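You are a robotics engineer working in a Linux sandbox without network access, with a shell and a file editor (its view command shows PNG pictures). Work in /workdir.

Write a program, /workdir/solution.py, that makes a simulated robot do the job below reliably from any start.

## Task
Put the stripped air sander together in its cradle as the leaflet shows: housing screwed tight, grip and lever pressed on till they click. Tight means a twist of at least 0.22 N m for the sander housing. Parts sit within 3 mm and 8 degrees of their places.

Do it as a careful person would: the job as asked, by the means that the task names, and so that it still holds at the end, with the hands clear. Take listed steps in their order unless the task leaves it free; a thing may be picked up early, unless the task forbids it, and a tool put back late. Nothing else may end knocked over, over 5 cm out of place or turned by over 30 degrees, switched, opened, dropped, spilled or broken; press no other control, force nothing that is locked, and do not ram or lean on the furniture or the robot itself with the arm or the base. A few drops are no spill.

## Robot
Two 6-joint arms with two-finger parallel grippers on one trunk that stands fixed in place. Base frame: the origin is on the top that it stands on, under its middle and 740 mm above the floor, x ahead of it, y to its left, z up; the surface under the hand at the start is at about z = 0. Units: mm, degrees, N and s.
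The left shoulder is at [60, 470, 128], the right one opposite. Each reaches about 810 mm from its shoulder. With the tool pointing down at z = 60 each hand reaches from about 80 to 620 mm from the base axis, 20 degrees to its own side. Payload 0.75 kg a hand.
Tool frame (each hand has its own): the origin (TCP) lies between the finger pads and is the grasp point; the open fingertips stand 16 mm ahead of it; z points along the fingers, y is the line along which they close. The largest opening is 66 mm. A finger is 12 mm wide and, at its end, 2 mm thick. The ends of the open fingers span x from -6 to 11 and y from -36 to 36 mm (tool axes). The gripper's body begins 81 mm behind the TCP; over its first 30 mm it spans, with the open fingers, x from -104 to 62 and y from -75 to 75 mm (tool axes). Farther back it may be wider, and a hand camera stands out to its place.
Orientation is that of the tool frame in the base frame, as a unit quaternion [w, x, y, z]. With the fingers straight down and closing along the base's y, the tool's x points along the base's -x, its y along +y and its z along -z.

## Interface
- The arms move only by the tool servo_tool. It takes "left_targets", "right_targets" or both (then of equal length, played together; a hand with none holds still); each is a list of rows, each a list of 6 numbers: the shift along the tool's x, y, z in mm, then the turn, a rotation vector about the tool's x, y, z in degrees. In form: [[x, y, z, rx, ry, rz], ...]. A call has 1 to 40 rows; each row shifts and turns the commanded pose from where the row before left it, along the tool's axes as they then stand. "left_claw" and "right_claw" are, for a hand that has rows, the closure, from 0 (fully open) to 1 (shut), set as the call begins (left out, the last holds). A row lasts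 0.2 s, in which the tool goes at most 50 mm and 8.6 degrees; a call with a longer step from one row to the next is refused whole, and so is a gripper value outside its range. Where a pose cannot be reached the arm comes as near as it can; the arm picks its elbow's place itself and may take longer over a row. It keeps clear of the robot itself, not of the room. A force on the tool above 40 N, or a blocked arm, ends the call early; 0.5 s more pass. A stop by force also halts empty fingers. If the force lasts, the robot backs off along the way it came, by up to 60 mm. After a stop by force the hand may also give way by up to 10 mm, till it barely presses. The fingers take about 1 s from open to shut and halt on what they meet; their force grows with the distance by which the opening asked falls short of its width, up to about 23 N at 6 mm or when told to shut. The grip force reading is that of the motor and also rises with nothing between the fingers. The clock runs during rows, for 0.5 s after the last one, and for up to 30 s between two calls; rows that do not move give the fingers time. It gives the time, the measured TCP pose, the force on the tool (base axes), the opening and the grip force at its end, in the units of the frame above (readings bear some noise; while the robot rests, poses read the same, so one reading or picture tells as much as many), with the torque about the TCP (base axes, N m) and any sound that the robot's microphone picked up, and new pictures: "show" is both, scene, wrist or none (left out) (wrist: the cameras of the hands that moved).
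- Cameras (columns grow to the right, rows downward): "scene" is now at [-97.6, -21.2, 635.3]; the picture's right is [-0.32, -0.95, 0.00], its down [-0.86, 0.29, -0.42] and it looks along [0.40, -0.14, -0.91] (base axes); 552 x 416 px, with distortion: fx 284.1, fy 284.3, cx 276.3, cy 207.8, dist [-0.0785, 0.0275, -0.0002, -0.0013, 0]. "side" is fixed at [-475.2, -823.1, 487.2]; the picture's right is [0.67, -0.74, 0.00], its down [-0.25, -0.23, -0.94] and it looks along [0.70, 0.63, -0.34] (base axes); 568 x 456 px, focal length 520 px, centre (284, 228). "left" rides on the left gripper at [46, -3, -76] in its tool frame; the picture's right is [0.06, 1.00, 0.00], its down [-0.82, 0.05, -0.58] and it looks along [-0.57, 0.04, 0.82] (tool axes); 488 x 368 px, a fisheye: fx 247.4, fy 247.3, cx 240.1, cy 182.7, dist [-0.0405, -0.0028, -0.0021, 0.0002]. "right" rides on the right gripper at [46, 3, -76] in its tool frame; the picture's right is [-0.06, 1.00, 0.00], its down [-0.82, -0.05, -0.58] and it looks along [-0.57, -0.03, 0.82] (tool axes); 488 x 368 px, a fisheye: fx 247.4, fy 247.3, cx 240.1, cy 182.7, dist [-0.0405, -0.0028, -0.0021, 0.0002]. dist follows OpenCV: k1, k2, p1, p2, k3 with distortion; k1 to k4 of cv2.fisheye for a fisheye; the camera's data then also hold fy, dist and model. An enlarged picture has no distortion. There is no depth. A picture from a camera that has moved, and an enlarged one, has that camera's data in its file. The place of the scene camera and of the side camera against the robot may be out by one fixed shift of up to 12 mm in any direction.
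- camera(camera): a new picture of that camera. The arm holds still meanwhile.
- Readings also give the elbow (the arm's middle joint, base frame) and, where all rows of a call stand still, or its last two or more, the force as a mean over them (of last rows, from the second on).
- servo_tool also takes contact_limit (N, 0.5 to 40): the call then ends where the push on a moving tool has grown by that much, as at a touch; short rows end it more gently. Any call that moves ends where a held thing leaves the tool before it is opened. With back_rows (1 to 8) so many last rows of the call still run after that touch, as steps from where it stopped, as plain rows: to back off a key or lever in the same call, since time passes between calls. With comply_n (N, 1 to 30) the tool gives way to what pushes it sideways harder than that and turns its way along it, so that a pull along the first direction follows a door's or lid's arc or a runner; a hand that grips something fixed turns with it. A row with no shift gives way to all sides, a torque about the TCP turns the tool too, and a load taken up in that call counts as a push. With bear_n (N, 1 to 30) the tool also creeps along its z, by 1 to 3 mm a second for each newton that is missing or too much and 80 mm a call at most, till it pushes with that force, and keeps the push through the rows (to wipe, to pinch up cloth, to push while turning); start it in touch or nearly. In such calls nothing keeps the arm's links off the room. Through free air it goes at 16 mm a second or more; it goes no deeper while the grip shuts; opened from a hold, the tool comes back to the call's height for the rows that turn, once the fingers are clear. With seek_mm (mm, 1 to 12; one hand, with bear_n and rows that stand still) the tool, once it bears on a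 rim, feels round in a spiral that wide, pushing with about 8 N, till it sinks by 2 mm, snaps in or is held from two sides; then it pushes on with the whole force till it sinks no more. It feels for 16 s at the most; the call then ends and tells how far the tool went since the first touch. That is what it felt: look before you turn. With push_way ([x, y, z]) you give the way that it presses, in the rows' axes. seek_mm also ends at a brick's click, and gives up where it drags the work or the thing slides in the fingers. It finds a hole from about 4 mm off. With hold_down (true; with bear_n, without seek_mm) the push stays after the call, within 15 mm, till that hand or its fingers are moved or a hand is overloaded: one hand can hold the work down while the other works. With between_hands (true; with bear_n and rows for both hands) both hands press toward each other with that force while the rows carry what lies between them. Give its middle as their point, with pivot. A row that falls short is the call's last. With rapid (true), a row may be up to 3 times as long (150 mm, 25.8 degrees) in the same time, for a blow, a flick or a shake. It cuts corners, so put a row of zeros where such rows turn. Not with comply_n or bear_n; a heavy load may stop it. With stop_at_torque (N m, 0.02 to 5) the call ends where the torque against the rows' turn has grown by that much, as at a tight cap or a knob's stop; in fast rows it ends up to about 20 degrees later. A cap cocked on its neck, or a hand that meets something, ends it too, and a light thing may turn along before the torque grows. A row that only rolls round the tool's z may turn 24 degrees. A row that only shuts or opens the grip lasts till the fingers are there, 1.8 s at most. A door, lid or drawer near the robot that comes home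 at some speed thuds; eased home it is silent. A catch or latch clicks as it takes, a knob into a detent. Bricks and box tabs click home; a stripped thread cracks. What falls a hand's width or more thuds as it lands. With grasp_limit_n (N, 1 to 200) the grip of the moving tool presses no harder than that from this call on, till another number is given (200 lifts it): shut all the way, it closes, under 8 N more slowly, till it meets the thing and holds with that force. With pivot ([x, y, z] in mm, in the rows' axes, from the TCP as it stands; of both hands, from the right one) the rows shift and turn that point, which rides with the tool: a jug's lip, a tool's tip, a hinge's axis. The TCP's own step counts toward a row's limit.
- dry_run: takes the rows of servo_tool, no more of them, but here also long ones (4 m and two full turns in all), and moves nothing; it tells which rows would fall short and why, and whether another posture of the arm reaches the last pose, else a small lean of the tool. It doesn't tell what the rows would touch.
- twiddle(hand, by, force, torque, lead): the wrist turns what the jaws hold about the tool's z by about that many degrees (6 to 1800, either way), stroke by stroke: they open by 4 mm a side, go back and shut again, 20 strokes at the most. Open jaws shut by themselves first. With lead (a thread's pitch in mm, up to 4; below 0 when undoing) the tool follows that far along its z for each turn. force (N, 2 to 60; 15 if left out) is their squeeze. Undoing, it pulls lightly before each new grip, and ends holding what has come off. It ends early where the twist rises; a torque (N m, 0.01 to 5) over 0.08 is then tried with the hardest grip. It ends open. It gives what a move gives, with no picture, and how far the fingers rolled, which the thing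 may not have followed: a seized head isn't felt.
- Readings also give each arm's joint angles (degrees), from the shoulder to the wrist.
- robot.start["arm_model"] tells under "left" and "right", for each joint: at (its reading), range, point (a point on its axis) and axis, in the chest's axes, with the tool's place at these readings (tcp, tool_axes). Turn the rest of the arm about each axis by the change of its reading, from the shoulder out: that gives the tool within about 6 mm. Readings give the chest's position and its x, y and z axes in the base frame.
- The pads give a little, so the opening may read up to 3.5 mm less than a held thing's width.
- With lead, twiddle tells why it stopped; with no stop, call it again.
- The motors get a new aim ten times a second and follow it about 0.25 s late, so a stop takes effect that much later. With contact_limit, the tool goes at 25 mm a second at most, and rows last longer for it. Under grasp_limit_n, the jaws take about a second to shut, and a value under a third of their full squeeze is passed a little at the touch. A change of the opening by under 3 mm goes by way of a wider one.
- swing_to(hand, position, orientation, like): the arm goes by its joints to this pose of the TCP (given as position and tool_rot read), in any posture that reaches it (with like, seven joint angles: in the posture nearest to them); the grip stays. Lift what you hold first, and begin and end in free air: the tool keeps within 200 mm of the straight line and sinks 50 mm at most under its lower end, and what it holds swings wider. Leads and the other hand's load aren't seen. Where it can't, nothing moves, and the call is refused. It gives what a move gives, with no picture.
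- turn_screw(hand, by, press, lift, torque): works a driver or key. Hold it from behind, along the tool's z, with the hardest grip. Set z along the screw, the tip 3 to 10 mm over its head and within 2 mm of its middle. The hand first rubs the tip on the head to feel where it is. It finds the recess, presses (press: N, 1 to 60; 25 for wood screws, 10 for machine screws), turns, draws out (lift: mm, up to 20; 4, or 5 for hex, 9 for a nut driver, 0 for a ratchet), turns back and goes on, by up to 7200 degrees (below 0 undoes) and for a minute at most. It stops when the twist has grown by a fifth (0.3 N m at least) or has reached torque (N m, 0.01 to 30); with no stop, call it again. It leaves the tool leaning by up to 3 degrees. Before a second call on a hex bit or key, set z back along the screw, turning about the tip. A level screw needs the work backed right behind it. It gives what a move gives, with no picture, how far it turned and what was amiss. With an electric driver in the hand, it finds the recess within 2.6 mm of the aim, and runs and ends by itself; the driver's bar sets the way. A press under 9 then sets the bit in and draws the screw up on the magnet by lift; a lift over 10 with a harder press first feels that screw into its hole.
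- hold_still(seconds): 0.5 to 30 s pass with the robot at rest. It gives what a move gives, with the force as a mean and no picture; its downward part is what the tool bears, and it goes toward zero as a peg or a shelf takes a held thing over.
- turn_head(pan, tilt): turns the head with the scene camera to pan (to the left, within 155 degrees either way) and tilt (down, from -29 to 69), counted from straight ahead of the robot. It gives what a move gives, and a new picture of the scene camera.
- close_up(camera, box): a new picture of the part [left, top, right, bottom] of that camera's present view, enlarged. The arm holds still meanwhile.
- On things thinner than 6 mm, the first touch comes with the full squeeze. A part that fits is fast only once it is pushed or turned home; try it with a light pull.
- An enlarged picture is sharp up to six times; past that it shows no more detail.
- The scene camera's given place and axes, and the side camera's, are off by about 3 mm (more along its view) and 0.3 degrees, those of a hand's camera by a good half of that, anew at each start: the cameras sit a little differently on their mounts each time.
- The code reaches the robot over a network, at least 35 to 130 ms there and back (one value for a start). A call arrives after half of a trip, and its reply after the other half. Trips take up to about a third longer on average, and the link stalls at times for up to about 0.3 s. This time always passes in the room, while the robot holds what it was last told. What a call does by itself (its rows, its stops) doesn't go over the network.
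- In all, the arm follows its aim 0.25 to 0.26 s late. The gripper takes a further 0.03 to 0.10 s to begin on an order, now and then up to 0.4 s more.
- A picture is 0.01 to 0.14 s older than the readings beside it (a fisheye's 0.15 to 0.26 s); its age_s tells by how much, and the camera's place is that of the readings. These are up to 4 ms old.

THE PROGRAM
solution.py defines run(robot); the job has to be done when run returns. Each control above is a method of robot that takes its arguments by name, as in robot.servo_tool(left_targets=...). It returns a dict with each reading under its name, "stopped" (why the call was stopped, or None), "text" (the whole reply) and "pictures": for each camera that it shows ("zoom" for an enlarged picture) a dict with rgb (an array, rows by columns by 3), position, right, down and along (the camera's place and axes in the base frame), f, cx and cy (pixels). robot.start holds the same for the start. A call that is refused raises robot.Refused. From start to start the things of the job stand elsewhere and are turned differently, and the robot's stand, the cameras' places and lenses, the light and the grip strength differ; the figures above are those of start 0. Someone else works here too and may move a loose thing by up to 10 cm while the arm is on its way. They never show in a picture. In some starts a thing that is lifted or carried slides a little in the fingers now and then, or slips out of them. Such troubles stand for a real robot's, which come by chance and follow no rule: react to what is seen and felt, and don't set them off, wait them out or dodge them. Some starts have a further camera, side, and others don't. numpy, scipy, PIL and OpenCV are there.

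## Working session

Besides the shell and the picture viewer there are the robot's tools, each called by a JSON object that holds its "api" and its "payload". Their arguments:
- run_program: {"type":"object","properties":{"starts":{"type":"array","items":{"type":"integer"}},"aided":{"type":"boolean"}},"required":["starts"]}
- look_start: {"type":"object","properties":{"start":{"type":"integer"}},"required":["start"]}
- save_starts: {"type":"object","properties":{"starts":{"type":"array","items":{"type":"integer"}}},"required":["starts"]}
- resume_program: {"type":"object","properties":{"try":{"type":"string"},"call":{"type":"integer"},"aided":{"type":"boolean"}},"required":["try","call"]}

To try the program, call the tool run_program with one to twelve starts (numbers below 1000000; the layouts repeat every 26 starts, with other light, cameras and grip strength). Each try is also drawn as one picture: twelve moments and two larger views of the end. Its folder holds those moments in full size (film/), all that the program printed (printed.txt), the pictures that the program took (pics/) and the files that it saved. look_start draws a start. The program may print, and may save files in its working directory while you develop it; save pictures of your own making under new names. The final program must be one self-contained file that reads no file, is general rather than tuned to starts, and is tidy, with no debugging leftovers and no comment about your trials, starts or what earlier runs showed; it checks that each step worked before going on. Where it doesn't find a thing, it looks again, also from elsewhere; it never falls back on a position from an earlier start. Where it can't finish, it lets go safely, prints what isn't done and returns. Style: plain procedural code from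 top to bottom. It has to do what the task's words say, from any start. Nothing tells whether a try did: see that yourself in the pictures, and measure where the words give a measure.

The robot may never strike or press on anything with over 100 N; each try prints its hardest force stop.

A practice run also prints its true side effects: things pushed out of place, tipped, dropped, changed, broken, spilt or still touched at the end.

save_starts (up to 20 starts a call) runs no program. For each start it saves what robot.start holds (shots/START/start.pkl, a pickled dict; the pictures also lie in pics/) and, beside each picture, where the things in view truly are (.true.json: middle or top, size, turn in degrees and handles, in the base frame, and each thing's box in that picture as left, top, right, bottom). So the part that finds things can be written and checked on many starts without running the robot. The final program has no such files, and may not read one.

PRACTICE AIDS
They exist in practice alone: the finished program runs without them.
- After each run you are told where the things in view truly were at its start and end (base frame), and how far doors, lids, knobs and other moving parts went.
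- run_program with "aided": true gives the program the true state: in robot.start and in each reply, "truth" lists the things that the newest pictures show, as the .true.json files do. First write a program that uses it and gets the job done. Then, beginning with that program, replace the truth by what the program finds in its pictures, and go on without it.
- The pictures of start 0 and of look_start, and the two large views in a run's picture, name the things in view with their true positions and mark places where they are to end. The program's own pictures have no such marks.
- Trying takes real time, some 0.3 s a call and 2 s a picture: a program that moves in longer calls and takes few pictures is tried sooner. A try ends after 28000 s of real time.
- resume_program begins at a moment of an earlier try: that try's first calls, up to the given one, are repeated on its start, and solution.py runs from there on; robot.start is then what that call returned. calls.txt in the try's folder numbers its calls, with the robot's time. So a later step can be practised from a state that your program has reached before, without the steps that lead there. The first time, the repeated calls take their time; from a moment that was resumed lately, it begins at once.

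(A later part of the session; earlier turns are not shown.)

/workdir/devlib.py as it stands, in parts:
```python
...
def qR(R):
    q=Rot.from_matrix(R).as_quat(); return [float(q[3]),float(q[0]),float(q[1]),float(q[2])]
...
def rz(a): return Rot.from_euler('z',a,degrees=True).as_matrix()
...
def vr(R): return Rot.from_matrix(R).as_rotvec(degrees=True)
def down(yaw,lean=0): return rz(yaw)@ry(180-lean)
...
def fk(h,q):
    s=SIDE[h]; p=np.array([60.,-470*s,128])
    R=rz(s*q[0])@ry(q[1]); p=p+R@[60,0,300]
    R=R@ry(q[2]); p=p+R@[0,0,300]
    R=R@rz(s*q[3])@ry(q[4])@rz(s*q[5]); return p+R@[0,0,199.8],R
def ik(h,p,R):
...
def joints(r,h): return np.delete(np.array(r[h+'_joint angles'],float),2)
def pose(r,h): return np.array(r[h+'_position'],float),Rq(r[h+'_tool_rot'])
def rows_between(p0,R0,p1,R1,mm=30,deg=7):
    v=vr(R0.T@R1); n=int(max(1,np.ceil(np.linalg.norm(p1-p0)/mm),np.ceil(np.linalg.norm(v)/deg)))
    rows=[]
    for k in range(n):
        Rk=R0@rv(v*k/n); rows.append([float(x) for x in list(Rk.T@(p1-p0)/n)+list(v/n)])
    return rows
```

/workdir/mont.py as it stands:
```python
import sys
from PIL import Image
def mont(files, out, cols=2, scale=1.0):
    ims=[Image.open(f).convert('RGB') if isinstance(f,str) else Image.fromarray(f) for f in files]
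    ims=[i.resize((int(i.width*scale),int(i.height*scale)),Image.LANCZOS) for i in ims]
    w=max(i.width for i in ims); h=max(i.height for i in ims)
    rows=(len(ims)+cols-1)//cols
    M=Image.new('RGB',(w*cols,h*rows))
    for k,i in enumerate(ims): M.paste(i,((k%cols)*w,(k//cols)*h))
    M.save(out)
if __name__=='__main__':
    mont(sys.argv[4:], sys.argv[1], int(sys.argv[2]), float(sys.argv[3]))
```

```bash
cd /workdir; grep -v '^left_\|^right_\|^chest\|^head' runs/004_start0/printed.txt | cut -c1-190 | head -34; cd runs/004_start0; python3 ../../mont.py ../../tmp/a.png 2 1.2 leaf?.png; python3 ../../mont.py ../../tmp/b.png 2 1.2 pics/003_left.png pics/003_scene.png l_full.png l_half.png
```

```text
swing 2.2 dp [ -0.6   3.3 -11.6] dr [ 1.61  0.6  -0.13] dq [-0.1   0.53  0.97  0.19  0.21 -0.25] q-qr [-0.03 -0.08  0.17 -0.   -0.07  0.  ] [-2.2, 6.5, -1.8] [0.1, 0.01, -0.03] None
time_s: 2.2
hold 3.8 dp [ -0.4   2.9 -11.4] dr [ 1.55  0.51 -0.12] dq [-0.09  0.57  0.9   0.11  0.16 -0.21] q-qr [-0.01 -0.05  0.1   0.02 -0.02  0.03] [-1.3, 6.2, -0.4] [0.0, 0.02, -0.02] None
go 4.6 dp [ -0.4   2.9 -11.4] dr [ 1.55  0.51 -0.12] dq [-0.09  0.57  0.9   0.11  0.16 -0.21] q-qr [-0.01 -0.05  0.1   0.02 -0.02  0.03] [-0.8, 4.8, -0.7] [0.01, 0.02, -0.01] None
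time_s: 4.6
left joints allow a turn about the tool's z of: [170.0, -170.0]
[73.37 25.98 62.8  -0.5  71.22  1.45]
k0 5.4 dp [ -0.4   2.8 -11.3] dr [ 1.55  0.51 -0.12] dq [-0.08  0.59  0.84  0.11  0.19 -0.21] q-qr [-0.01 -0.12  0.04  0.02  0.01  0.04] [-1.5, 4.7, -1.3] [-0.02, 0.04, -0.04] None
k0.25 6.2 dp [ 3.19  1.92 -7.89] dr [ 0.75 -0.04 -0.02] dq [-0.33  0.33  0.82 -0.13 -0.44 -0.36] q-qr [-0.01 -0.14  0.27  0.02 -0.17  0.04] [0.3, -2.4, 1.4] [0.07, -0.06, -0.05] None
k0.5 7.0 dp [ 2.18  1.69 -7.01] dr [0.68 0.2  0.04] dq [-0.3   0.32  0.67  0.08 -0.28 -0.27] q-qr [-0.03 -0.19  0.17  0.09 -0.16 -0.02] [0.4, 0.2, 1.2] [-0.03, -0.08, -0.06] None
k0.75 7.8 dp [ 2.48  1.9  -7.96] dr [ 0.82 -0.03  0.1 ] dq [-0.23  0.37  0.76 -0.21 -0.34 -0.13] q-qr [-0.01 -0.19  0.21  0.04 -0.07 -0.03] [0.8, 3.4, 0.1] [-0.05, -0.06, -0.05] None
k1 8.6 dp [ 2.29  1.65 -7.54] dr [ 0.95 -0.08  0.21] dq [-0.16  0.51  0.44 -0.35 -0.05  0.06] q-qr [ 0.01 -0.11  0.14  0.06 -0.03  0.01] [0.2, 2.5, 0.8] [0.0, -0.03, -0.04] None
k1.25 9.4 dp [ 2.8   1.45 -6.15] dr [0.87 0.01 0.31] dq [-0.24  0.54  0.13 -0.24  0.17  0.08] q-qr [-0.02 -0.02  0.08  0.01  0.04  0.08] [0.4, 1.4, 1.2] [-0.05, -0.06, -0.05] None
k1.5 10.2 dp [ 2.81  0.9  -5.6 ] dr [0.68 0.3  0.12] dq [-0.37  0.59 -0.03  0.18  0.17 -0.26] q-qr [-0.   -0.03  0.07  0.08  0.1  -0.11] [0.2, 0.3, 1.8] [-0.03, -0.03, 0.04] None
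k2 11.0 dp [ 2.04  1.93 -5.39] dr [0.67 0.08 0.1 ] dq [-0.24  0.28  0.47 -0.05 -0.07 -0.15] q-qr [-0.07 -0.14  0.17  0.05 -0.15 -0.  ] [-0.2, 1.6, -0.1] [-0.03, -0.03, -0.05] None
k3 11.8 dp [ 1.32  0.95 -4.48] dr [ 0.58 -0.28 -0.03] dq [-0.02  0.33  0.23 -0.41 -0.07 -0.01] q-qr [ 0.06 -0.18  0.23 -0.   -0.15  0.04] [0.1, -0.1, 2.1] [0.0, -0.08, -0.03] None
k2.75 12.6 dp [-2.4   2.32 -8.93] dr [ 1.38  0.38 -0.04] dq [0.19 0.63 0.49 0.01 0.31 0.16] q-qr [ 0.01 -0.14  0.14  0.16 -0.12 -0.14] [-1.5, 5.8, -1.3] [-0.01, -0.05, 0.03] None
k2.5 13.3 dp [ -4.32   2.74 -13.02] dr [1.96 0.35 0.02] dq [ 0.46  0.92  0.69 -0.23  0.35  0.52] q-qr [ 0.03 -0.09  0.09 -0.03  0.08  0.07] [-0.5, 3.7, -0.9] [0.05, 0.01, 0.07] None
k2.25 14.1 dp [ -4.64   2.71 -15.54] dr [ 2.07  0.66 -0.02] dq [0.39 1.07 0.9  0.05 0.18 0.37] q-qr [ 0.01 -0.19  0.25  0.01 -0.24 -0.03] [-2.1, 5.8, -1.8] [0.01, 0.02, 0.05] None
k2 14.9 dp [ -4.36   2.33 -17.49] dr [ 2.41  0.51 -0.11] dq [ 0.45  1.41  0.65 -0.19  0.4   0.38] q-qr [ 0.03 -0.11  0.05 -0.09  0.02  0.12] [-1.1, 2.1, -1.3] [0.1, 0.1, 0.06] None
k1.75 15.7 dp [ -4.27   1.59 -19.78] dr [ 2.39  0.62 -0.23] dq [ 0.41  1.59  0.77 -0.04  0.11  0.19] q-qr [ 0.03 -0.08  0.12 -0.09 -0.02 -0.02] [-0.2, -2.4, -1.1] [0.06, 0.08, 0.1] None
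k1.5 16.5 dp [ -4.29   2.1  -22.9 ] dr [ 2.73  0.92 -0.12] dq [0.33 1.8  0.94 0.14 0.14 0.21] q-qr [ 0.   -0.11  0.24 -0.06 -0.14  0.16] [-0.1, -0.1, -1.8] [0.05, 0.07, 0.05] None
k1 17.4 dp [ -4.21   1.55 -24.74] dr [3.01 0.99 0.17] dq [0.38 2.08 0.75 0.   0.34 0.57] q-qr [-0.05 -0.14  0.14  0.01 -0.04  0.02] [-0.3, -0.8, -2.6] [-0.02, 0.06, 0.02] None
k0.5 18.2 dp [ -3.92   1.09 -24.91] dr [ 3.05  0.9  -0.02] dq [ 0.39  2.11  0.68 -0.09  0.39  0.4 ] q-qr [-0.04 -0.1   0.18  0.01 -0.09 -0.06] [0.8, -0.5, -1.9] [-0.07, 0.03, 0.07] None
k0 18.9 dp [ -3.4   0.9 -26.1] dr [3.02 1.19 0.06] dq [0.25 2.13 0.82 0.18 0.28 0.32] q-qr [ 0.02 -0.08  0.12 -0.01 -0.1   0.07] [-0.8, -1.0, -2.0] [0.02, 0.1, 0.05] None
k-1 19.9 dp [ -2.07  -0.25 -25.05] dr [ 2.9   1.21 -0.03] dq [0.13 2.19 0.47 0.25 0.47 0.1 ] q-qr [-0.   -0.12  0.07  0.05 -0.01  0.05] [0.0, -1.3, -2.3] [0.04, 0.06, 0.04] None
k-2 20.7 dp [ -3.88  -1.02 -27.47] dr [ 3.14  1.15 -0.09] dq [ 0.43  2.16  0.86 -0.05  0.33  0.35] q-qr [-0.   -0.15  0.16  0.05 -0.15  0.  ] [0.6, -1.2, -1.9] [0.0, 0.07, 0.04] None
k-1.75 21.5 dp [ -0.87  -1.64 -21.42] dr [ 2.46  0.64 -0.08] dq [ 0.21  2.01  0.19 -0.21  0.34  0.11] q-qr [ 0.03 -0.06  0.04 -0.06  0.01  0.01] [1.8, -4.1, -1.1] [-0.04, -0.03, 0.02] None
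k-1.5 22.3 dp [  2.05  -1.12 -17.1 ] dr [ 2.    0.25 -0.08] dq [-0.06  1.75 -0.06 -0.32  0.28 -0.18] q-qr [ 0.01 -0.07  0.04 -0.01  0.   -0.04] [0.3, -2.6, 0.5] [-0.04, -0.05, -0.04] None
k-1 23.1 dp [  3.33  -0.65 -10.65] dr [1.06 0.1  0.03] dq [-0.26  1.11 -0.01 -0.13 -0.06 -0.26] q-qr [ 0.01 -0.21  0.29  0.07 -0.24 -0.01] [1.1, -3.4, 2.1] [0.03, -0.05, -0.06] None
k-0.5 23.9 dp [ 3.15 -0.71 -5.72] dr [0.61 0.05 0.13] dq [-0.26  0.82 -0.37 -0.08  0.15 -0.14] q-qr [ 0.01 -0.1   0.13 -0.08 -0.03  0.11] [0.5, -1.2, 1.0] [-0.04, -0.07, -0.05] None
k0 24.6 dp [ 3.   0.5 -7. ] dr [0.84 0.21 0.25] dq [-0.31  0.75 -0.08 -0.02  0.19 -0.06] q-qr [-0.03 -0.06  0.02 -0.01  0.11  0.08] [0.3, 1.7, 0.8] [0.0, -0.07, -0.03] None
l_full {'f': 113.8, 'cx': 243.8, 'cy': 243.8} (488, 488, 3) 0.46 times; it has an f, cx and cy of its own
l_half {'f': 428.0, 'cx': 244.2, 'cy': 495.2} (488, 488, 3) 1.73 times; it has an f, cx and cy of its own
```

View /workdir/tmp/a.png

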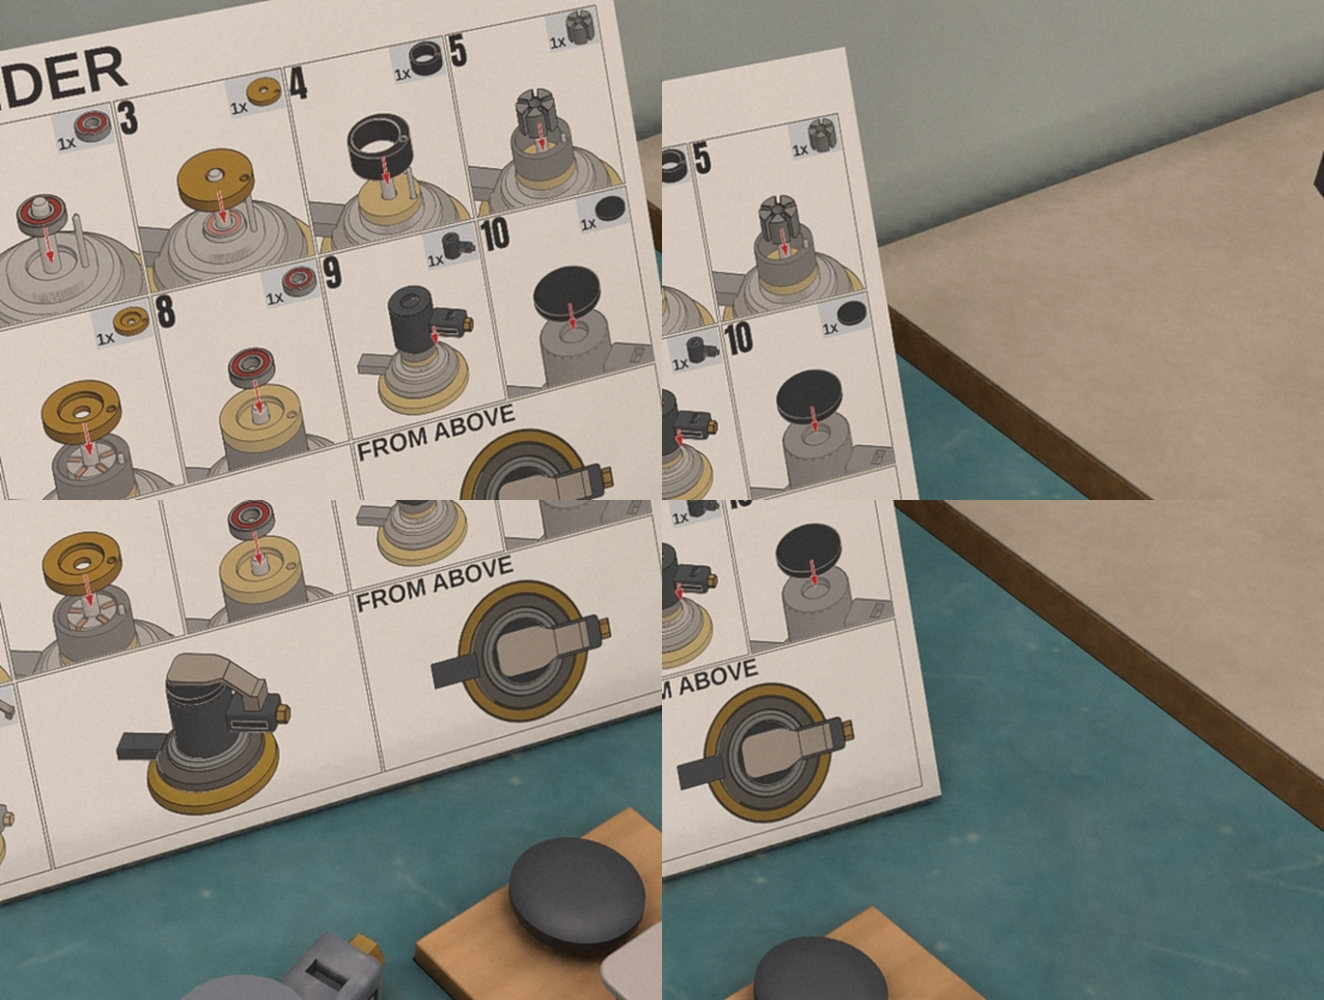

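View /workdir/tmp/b.png

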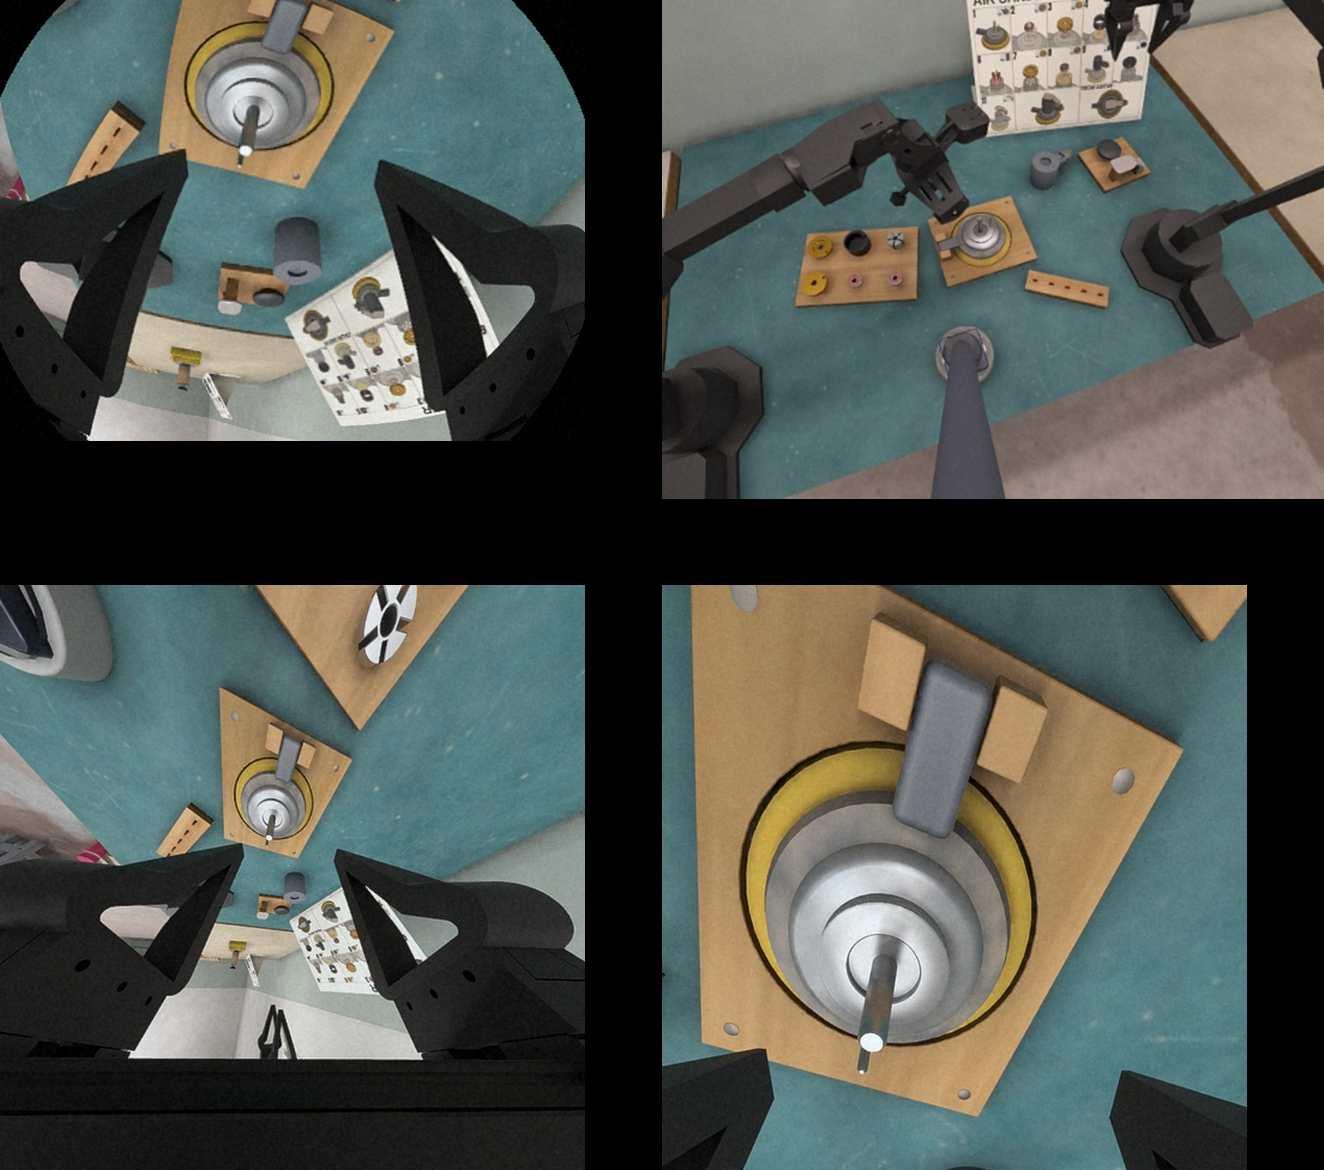

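```bash
cd /workdir; cat >> devlib.py <<'EOF'
def project(cam,P):
    d=np.asarray(P,float)-cam['position']
    x,y,z=d@cam['right'],d@cam['down'],d@cam['along']
    m=cam.get('model')
    if m=='fisheye':
        r=np.hypot(x,y)+1e-12; t=np.arctan2(r,z); k=cam['dist']
        s=t*(1+k[0]*t**2+k[1]*t**4+k[2]*t**6+k[3]*t**8)/r; u,v=x*s,y*s
    else:
        u,v=x/z,y/z
        if m=='radial':
            k1,k2,p1,p2,k3=cam['dist']; r2=u*u+v*v; s=1+k1*r2+k2*r2**2+k3*r2**3
            u,v=u*s+2*p1*u*v+p2*(r2+2*u*u),v*s+p1*(r2+2*v*v)+2*p2*u*v
    return np.stack([cam['cx']+cam['f']*u,cam['cy']+cam.get('fy',cam['f'])*v],-1)
EOF
cat > body.py <<'EOF'
def run(robot):
    LOG=[]; cmd={}; cams=dict(robot.start['pictures'])
    def show(tag,r,h):
        p,R=pose(r,h); qc=ik(h,*cmd[h]); q=joints(r,h)
        LOG.append((tag,h,cmd[h],{k:v for k,v in r.items() if k not in('truth',)}))
        cams.update(r['pictures'])
        print(tag, r['time_s'], 'dp',p-cmd[h][0],'dq',q-qc, r['stopped'])
    def cu(cam, P, rad, name):
        c=cams[cam]; uv=project(c,P); w=c['f']*rad/np.linalg.norm(np.array(P)-c['position']); H,W=c['rgb'].shape[:2]
        box=[max(0,uv[0]-w),max(0,uv[1]-w),min(W,uv[0]+w),min(H,uv[1]+w)]
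        try: r = robot.close_up(camera=cam, box=[float(b) for b in box])
        except robot.Refused as e: print(name,e); return
        p = r['pictures']['zoom']; LOG.append((name,cam,None,r))
        Image.fromarray(p['rgb']).save(name + '.png')
    def swing(h,p,R):
        cmd[h]=(np.array(p,float),R)
        r=robot.swing_to(hand=h,position=[float(x) for x in p],orientation=qR(R)); show('swing',r,h); return r
    def go(h,p,R,tag='go',**kw):
        p=np.array(p,float)
        rows=rows_between(*cmd[h],p,R)+[[0]*6]*2; cmd[h]=(p,R)
        r=robot.servo_tool(**{h+'_targets':rows},**kw); show(tag,r,h); return r
    F=np.array([220,-87,0.])
    cu('scene',F+[0,0,30],110,'sf0'); cu('scene',F+[0,0,60],50,'sf1')
    swing('right',[250,-250,220],down(40))
    k=0
    for yaw,lean,z,back in [(67,0,200,0),(67,0,135,0),(160,0,170,0),(-30,0,170,0),(67,30,140,30),(67,60,110,80),(30,45,120,60)]:
        R=down(yaw,lean)
        go('right',F+[0,0,z]-rz(yaw)@[back,0,0],R,f'F{k}',show='wrist')
        cu('right',F+[0,0,30],110,f'F{k}a'); cu('right',F+[0,0,72],42,f'F{k}b'); k+=1
    go('right',[230,-180,200],down(50))
    k=0
    for P,yaw,lean,z,back in [([60,-225],90,0,140,0),([60,-225],148,0,70,0),([60,-225],58,0,70,0)]:
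        P=np.array(P+[0.]); go('right',P+[0,0,z],down(yaw,lean),f'V{k}',show='wrist')
        cu('right',P+[0,0,20],85,f'V{k}a'); cu('right',P+[0,0,20],22,f'V{k}b'); k+=1
    go('right',[180,-260,200],down(50))
    k=0
    for P,yaw,lean,z,back in [([336,-315],30,0,170,0),([336,-315],110,0,130,0),([336,-315],30,40,110,60)]:
        P=np.array(P+[0.]); go('right',P+[0,0,z]-rz(yaw)@[back,0,0],down(yaw,lean),f'H{k}',show='wrist')
        cu('right',P+[0,0,40],75,f'H{k}a'); k+=1
    go('right',[300,-400,190],down(10))
    k=0
    for P,yaw,lean,z,back in [([310,-461],0,0,170,0),([300,-461],90,0,130,0),([300,-461],-90,0,130,0),([300,-461],0,20,100,50)]:
        P=np.array(P+[0.]); go('right',P+[0,0,z]-rz(yaw)@[back,0,0],down(yaw,lean),f'L{k}',show='wrist')
        cu('right',P+[0,0,30],80,f'L{k}a'); k+=1
    swing('left',[244,200,220],down(-60))
    T=np.array([244,155,0.])
    go('left',T+[0,0,200],down(-60),'T0',show='wrist'); cu('left',T+[0,0,20],130,'T0a')
    for n,P in enumerate([[185,88,26],[226,242,27],[283,145,40],[262,67,40],[303,222,27]]):
        P=np.array(P,float); az=np.degrees(np.arctan2(P[1]-470,P[0]-60))
        go('left',P+[0,0,60],down(az,10),f'P{n}',show='wrist'); cu('left',P,32,f'P{n}a')
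    pickle.dump(LOG,open('log.pkl','wb'))
EOF
cat devlib.py body.py > solution.py
```

```text
(no output)
```

{"api": "run_program", "payload": {"starts": [0]}}

```text
start 0: the program ran to its end; ended at 72 s after 63 calls; force stops 0; side effects: none; picture: runs/005_start0/film.png
truly, at the start (base frame, mm): ball bearing middle [185.0, 88.0, 22.0], turned -105.0 degrees; ball bearing middle [205.0, 165.0, 22.0], turned -105.0 degrees; bronze end plate middle [226.0, 242.0, 23.0], turned -75.0 degrees; motor cylinder middle [283.0, 145.0, 29.0], turned -80.0 degrees; slotted rotor middle [262.0, 67.0, 29.0], turned -95.0 degrees; bronze end plate middle [303.0, 222.0, 23.0], turned -145.0 degrees; rotor vane middle [94.0, -171.0, 21.0], turned -122.0 degrees; sander housing middle [336.0, -309.0, 32.0], turned -68.0 degrees; palm grip middle [340.0, -458.0, 24.0], turned -84.0 degrees; paddle lever middle [272.0, -464.0, 36.0], turned -84.0 degrees; lever rest middle [310.0, -461.0, 28.0], turned -84.0 degrees; leaflet middle [550.0, -410.0, 133.0], turned -100.0 degrees; sander foot middle [220.0, -87.0, 47.0], turned -90.0 degrees; vane holder middle [60.0, -225.0, 9.0], turned -122.0 degrees
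truly, at the end (base frame, mm): ball bearing middle [185.0, 88.0, 22.0], turned -105.0 degrees; ball bearing middle [205.0, 165.0, 22.0], turned -105.0 degrees; bronze end plate middle [226.0, 242.0, 23.0], turned -75.0 degrees; motor cylinder middle [283.0, 145.0, 29.0], turned -80.0 degrees; slotted rotor middle [262.0, 67.0, 29.0], turned -95.0 degrees; bronze end plate middle [303.0, 222.0, 23.0], turned -145.0 degrees; sander housing middle [336.0, -309.0, 32.0], turned -68.0 degrees; palm grip middle [340.0, -458.0, 24.0], turned -84.0 degrees; paddle lever middle [272.0, -464.0, 36.0], turned -84.0 degrees; motor parts board middle [244.0, 155.0, 9.0], turned -105.0 degrees; sander foot middle [220.0, -87.0, 47.0], turned -90.0 degrees
08] None
F0 4.2 dp [-0.9 -2.2 -8.5] dq [-0.03  0.67  0.72 -0.    0.11  0.37] None
F1 6.3 dp [-0.3 -0.1 -3.7] dq [-0.03  0.69 -0.24  0.    0.36  0.37] None
F2 10.5 dp [ -1.1  -2.6 -17.1] dq [-0.03  1.66  0.98  0.   -0.33  0.47] None
F3 14.2 dp [ -0.6  -2.7 -13.1] dq [  -0.03    1.36    0.58   -0.2     0.17 -272.33] None
F4 15.4 dp [ 9.92 25.92 17.3 ] dq [   0.32   22.03  -36.06   -0.2    46.03 -175.84] None
F5 17.6 dp [ 48.06 118.54  50.5 ] dq [  -0.64   64.5  -120.25  178.6   107.44 -353.43] None
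F6 20.2 dp [87.26 30.4  26.2 ] dq [ -40.3    25.67  -48.91   80.36   41.23 -264.19] None
go 23.3 dp [-54.3 116.8  33.3] dq [  18.88   -3.4     3.51  -11.8   -31.32 -152.72] None
V0 24.7 dp [191.5 179.4  98.2] dq [ -22.8    18.76  -32.2    -4.2   -19.26 -175.1 ] None
V1 25.9 dp [191.5 179.9 167.4] dq [ -22.8    12.36  -41.22   -4.1    -3.84 -117.5 ] None
V2 30.0 dp [193.4 180.6 167.7] dq [ -22.8    12.66  -41.42   -4.7    -3.84 -117.7 ] None
go 32.9 dp [ 53.2 260.  212.5] dq [ 12.24  43.7  -89.71  -6.8   13.62 -87.06] None
H0 33.8 dp [-101.3  321.3  245.5] dq [ 43.18  35.84 -95.42  -6.9   26.87 -76.12] None
H0a -5.035645301082944 is not a number from 0 to 368
H1 37.3 dp [-94.5 347.4 245.2] dq [ 43.18  29.54 -83.45  -6.4   21.82 -74.32] None
H2 41.1 dp [ 18.06 351.1  243.6 ] dq [  18.88   60.79 -106.54   44.29   62.42 -101.12] None
H2a 505.0738699144437 is not a number from 0 to 488
go 42.7 dp [  9.2 397.1 223.7] dq [  37.34   49.7  -100.65   22.8    15.45  -82.26] None
L0 43.5 dp [ -0.6 458.1 243.6] dq [  51.54   49.   -103.93   22.7    19.44  -78.06] None
L0a the op, or a key or number that it needs
L1 47.1 dp [ 21.9 481.9 239.6] dq [ 52.05  46.55 -97.56  21.9   16.92 -81.35] None
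L2 53.6 dp [ 19.1 481.2 242.7] dq [ 52.25  46.55 -98.16  21.9   17.52 -81.65] None
L2a -12.862853558221417 is not a number from 0 to 368
L3 57.4 dp [105.  476.  233.3] dq [  39.37   69.98 -104.98   50.67   28.93 -104.67] None
L3a 533.787229298991 is not a number from 0 to 488
swing 59.4 dp [ 2.1  0.1 -6.6] dq [-0.43  1.24 -0.12  0.1   0.27  0.07] None
T0 60.8 dp [-1.8  3.2 -7.4] dq [-0.01  0.45  0.9  -0.    0.05 -0.11] None
P0 63.0 dp [ 1.4  1.  -2.5] dq [-0.28  0.6  -0.37  0.1   0.47  0.1 ] None
P1 65.5 dp [-2.2  1.1 -5. ] dq [ 0.26  0.76  0.26 -0.   -0.02 -0.2 ] None
P2 67.5 dp [-2.3  4.  -7.5] dq [-0.04  0.57  0.68  0.1  -0.05 -0.1 ] None
P3 69.3 dp [-2.8  5.2 -8.8] dq [ 0.02  0.36  1.22 -0.1  -0.38  0.2 ] None
P4 71.7 dp [-1.3  0.5 -8.3] dq [ 0.12  1.52 -0.24 -0.1   0.32 -0.1 ] None
```

```bash
cd /workdir; cat >> devlib.py <<'EOF'
def rows_of(poses):
    return [[float(x) for x in list(R0.T@(p1-p0))+list(vr(R0.T@R1))] for (p0,R0),(p1,R1) in zip(poses,poses[1:])]
def path(h,a,b,mm=30,deg=7):
    qa,qb=ik(h,*a),ik(h,*b)
    n=int(max(1,np.ceil(np.linalg.norm(b[0]-a[0])/mm)))
    while True:
        P=[(a[0]+(b[0]-a[0])*t,fk(h,qa+(qb-qa)*t)[1]) for t in np.linspace(0,1,n+1)]
        rows=rows_of(P)
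        if max(np.linalg.norm(r[3:]) for r in rows)<=deg: return rows
        n+=1
EOF
python3 - <<'EOF'
s=open('/workdir/body.py').read()
s=s.replace("rows=rows_between(*cmd[h],p,R)+[[0]*6]*2; cmd[h]=(p,R)\n","rows=path(h,cmd[h],(p,R))+[[0]*6]*2; cmd[h]=(p,R)\n        while len(rows)>40: robot.servo_tool(**{h+'_targets':rows[:38]}); rows=rows[38:]\n")
s=s.replace("show(tag,r,h); return r\n    F=","show(tag,r,h); assert np.linalg.norm(pose(r,h)[0]-p)<40, r['text']; return r\n    F=")
s=s[:s.index("    swing('left'")]+"    pickle.dump(LOG,open('log.pkl','wb'))\n"
open('/workdir/body.py','w').write(s)
EOF
cat devlib.py body.py > solution.py; cd runs/005_start0;  python3 ../../mont.py ../../tmp/a.png 3 1.1 T0a.png P?a.png
```

```text
(no output)
```

{"api": "run_program", "payload": {"starts": [0]}}

```text
start 0: the program ran to its end; ended at 75 s after 50 calls; force stops 0; side effects: none; picture: runs/006_start0/film.png
truly, at the start (base frame, mm): ball bearing middle [185.0, 88.0, 22.0], turned -105.0 degrees; ball bearing middle [205.0, 165.0, 22.0], turned -105.0 degrees; bronze end plate middle [226.0, 242.0, 23.0], turned -75.0 degrees; motor cylinder middle [283.0, 145.0, 29.0], turned -80.0 degrees; slotted rotor middle [262.0, 67.0, 29.0], turned -95.0 degrees; bronze end plate middle [303.0, 222.0, 23.0], turned -145.0 degrees; rotor vane middle [94.0, -171.0, 21.0], turned -122.0 degrees; sander housing middle [336.0, -309.0, 32.0], turned -68.0 degrees; palm grip middle [340.0, -458.0, 24.0], turned -84.0 degrees; paddle lever middle [272.0, -464.0, 36.0], turned -84.0 degrees; lever rest middle [310.0, -461.0, 28.0], turned -84.0 degrees; leaflet middle [550.0, -410.0, 133.0], turned -100.0 degrees; sander foot middle [220.0, -87.0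, 47.0], turned -90.0 degrees; vane holder middle [60.0, -225.0, 9.0], turned -122.0 degrees
truly, at the end (base frame, mm): ball bearing middle [185.0, 88.0, 22.0], turned -105.0 degrees; ball bearing middle [205.0, 165.0, 22.0], turned -105.0 degrees; bronze end plate middle [226.0, 242.0, 23.0], turned -75.0 degrees; motor cylinder middle [283.0, 145.0, 29.0], turned -80.0 degrees; slotted rotor middle [262.0, 67.0, 29.0], turned -95.0 degrees; bronze end plate middle [303.0, 222.0, 23.0], turned -145.0 degrees; sander housing middle [336.0, -309.0, 32.0], turned -68.0 degrees; palm grip middle [340.0, -458.0, 24.0], turned -84.0 degrees; paddle lever middle [272.0, -464.0, 36.0], turned -84.0 degrees; lever rest middle [310.0, -461.0, 28.0], turned -84.0 degrees; leaflet middle [550.0, -410.0, 133.0], turned -100.0 degrees; vane holder middle [60.0, -225.0, 9.0], turned -122.0 degrees; sander foot middle [220.0, -87.0, 47.0], turned -90.0 degrees
swing 2.0 dp [ 1.3 -1.5 -1. ] dq [-0.48  0.29 -0.07  0.1   0.18  0.02] None
F0 4.2 dp [-0.3 -2.9 -8.3] dq [-0.13  0.57  0.82  0.1   0.01  0.07] None
F1 6.2 dp [ 0.2 -0.8 -4.1] dq [-0.13  0.59 -0.04  0.1   0.16  0.07] None
F2 10.5 dp [ -0.5  -2.9 -16.7] dq [-0.13  1.66  0.88  0.   -0.13  0.27] None
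F3 17.6 dp [ -0.8  -2.4 -12.4] dq [-0.13  1.36  0.58  0.1   0.27 -0.33] None
F4 22.0 dp [ 0.82 -1.28 -8.2 ] dq [-0.18  1.23 -0.16 -0.1   0.43  0.46] None
F5 26.7 dp [-1.74 -1.66 -6.6 ] dq [ 0.76  0.8   0.15  3.7  -0.36 -4.13] None
F6 30.3 dp [-1.34 -4.   -6.  ] dq [0.3  0.47 0.59 0.26 0.23 0.01] None
go 33.9 dp [ -2.3  -2.  -12.3] dq [ 0.38  1.2   1.01 -0.3  -0.12  0.58] None
V0 36.3 dp [ 1.9  0.1 -5.8] dq [-0.5   1.26  0.1   0.1  -0.16  0.1 ] None
V1 39.5 dp [-0.2 -0.9 -1.4] dq [ 0.1   0.46 -0.12 -0.1   0.16  1.  ] None
V2 43.6 dp [-0.3 -1.1 -2.9] dq [ 0.1   0.66  0.08 -0.1  -0.04  0.1 ] None
go 46.4 dp [-1.4 -2.8 -8.6] dq [ 0.04  0.7   1.09 -0.1  -0.28  0.14] None
H0 48.6 dp [-6.5 -0.4 -8. ] dq [ 0.58  0.14  1.38 -0.1  -0.23  0.68] None
H1 52.2 dp [-2.4  0.  -2.2] dq [ 0.18  0.04  0.45 -0.   -0.18  0.68] None
H2 56.0 dp [-2.44 -1.8  -3.8 ] dq [-0.22  0.19  0.26  0.09  0.52 -0.22] None
go 58.7 dp [-5.5 -0.2 -5.9] dq [ 0.24 -0.    1.15  0.1  -0.05 -0.26] None
L0 60.2 dp [-5.   0.6 -2.6] dq [ 0.14 -0.6   0.97  0.1   0.04 -0.26] None
L1 64.0 dp [-1.9 -0.5 -1.5] dq [-0.15  0.15  0.24  0.    0.12 -0.05] None
L2 70.5 dp [-3.  -0.7 -4.1] dq [-0.15  0.45  0.44 -0.1   0.02 -0.15] None
L3 74.5 dp [-2.  -0.4 -2.6] dq [-0.03  0.18  0.32 -0.13  0.03  0.43] None
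```

View /workdir/tmp/a.png

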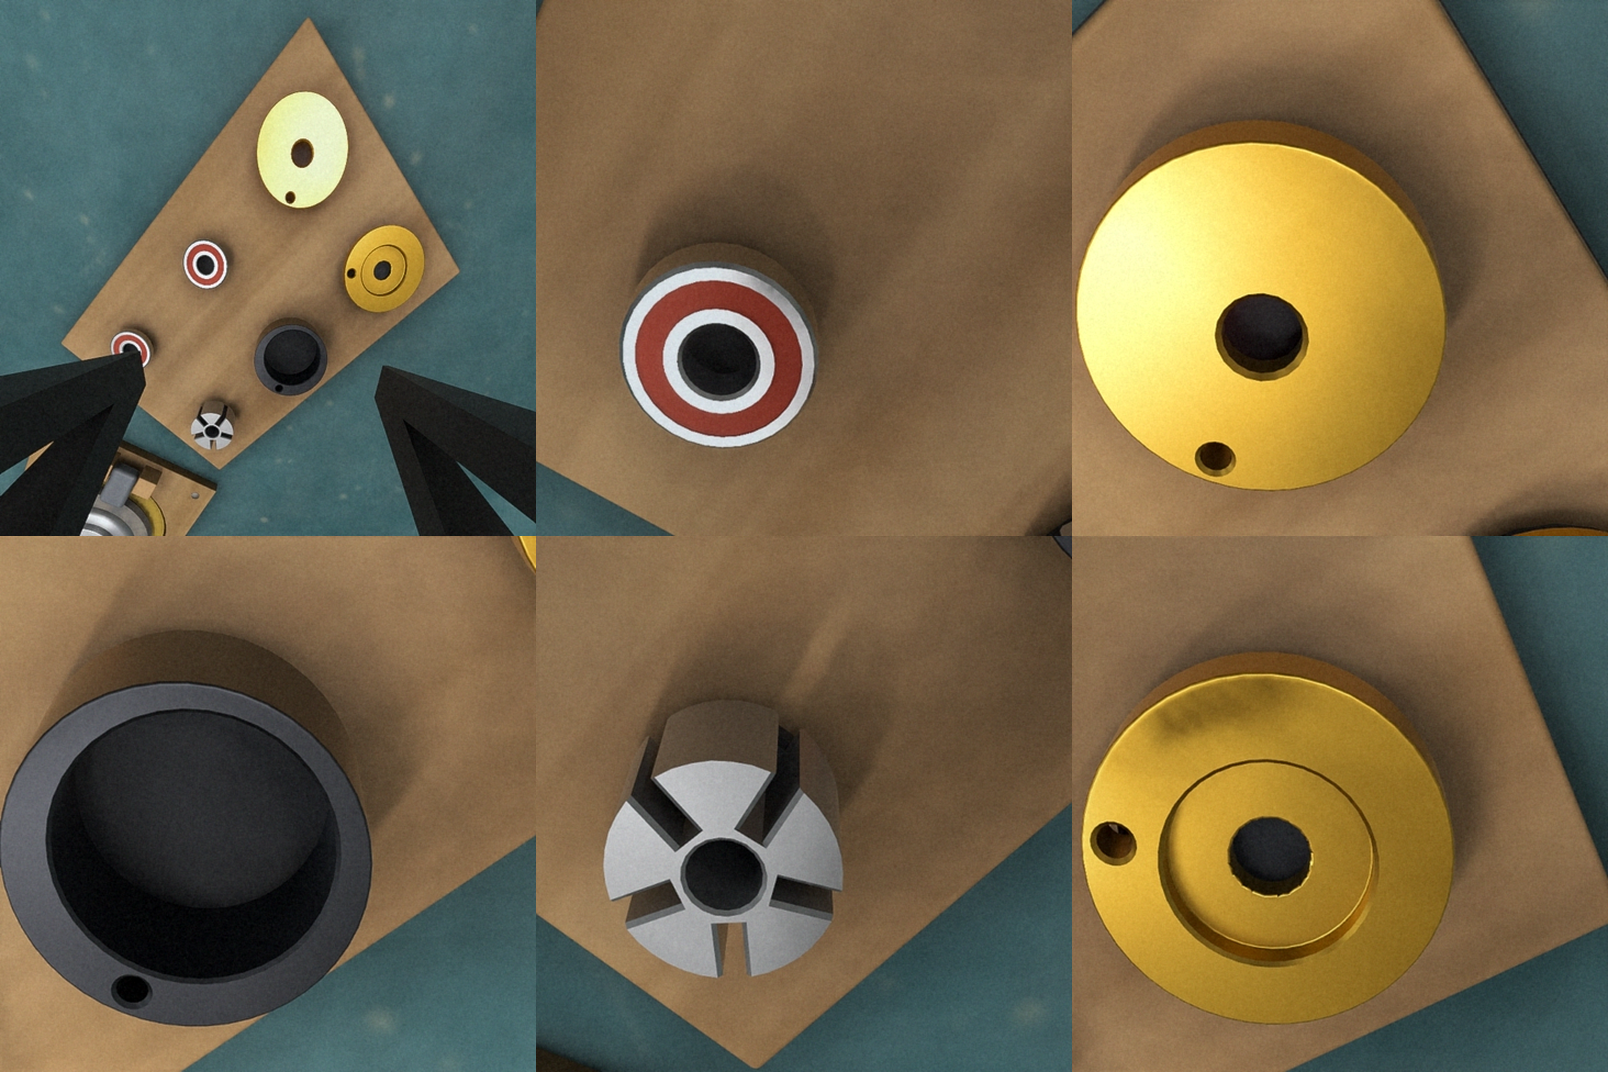

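```bash
cd /workdir/runs/006_start0; python3 ../../mont.py ../../tmp/a.png 3 1.1 F1a.png F2a.png F5a.png F1b.png F4b.png F5b.png; python3 ../../mont.py ../../tmp/b.png 4 0.9 V1a.png V1b.png V2b.png H0a.png H1a.png H2a.png L0a.png L1a.png L2a.png L3a.png sf1.png F6b.png
```

```text
(no output)
```

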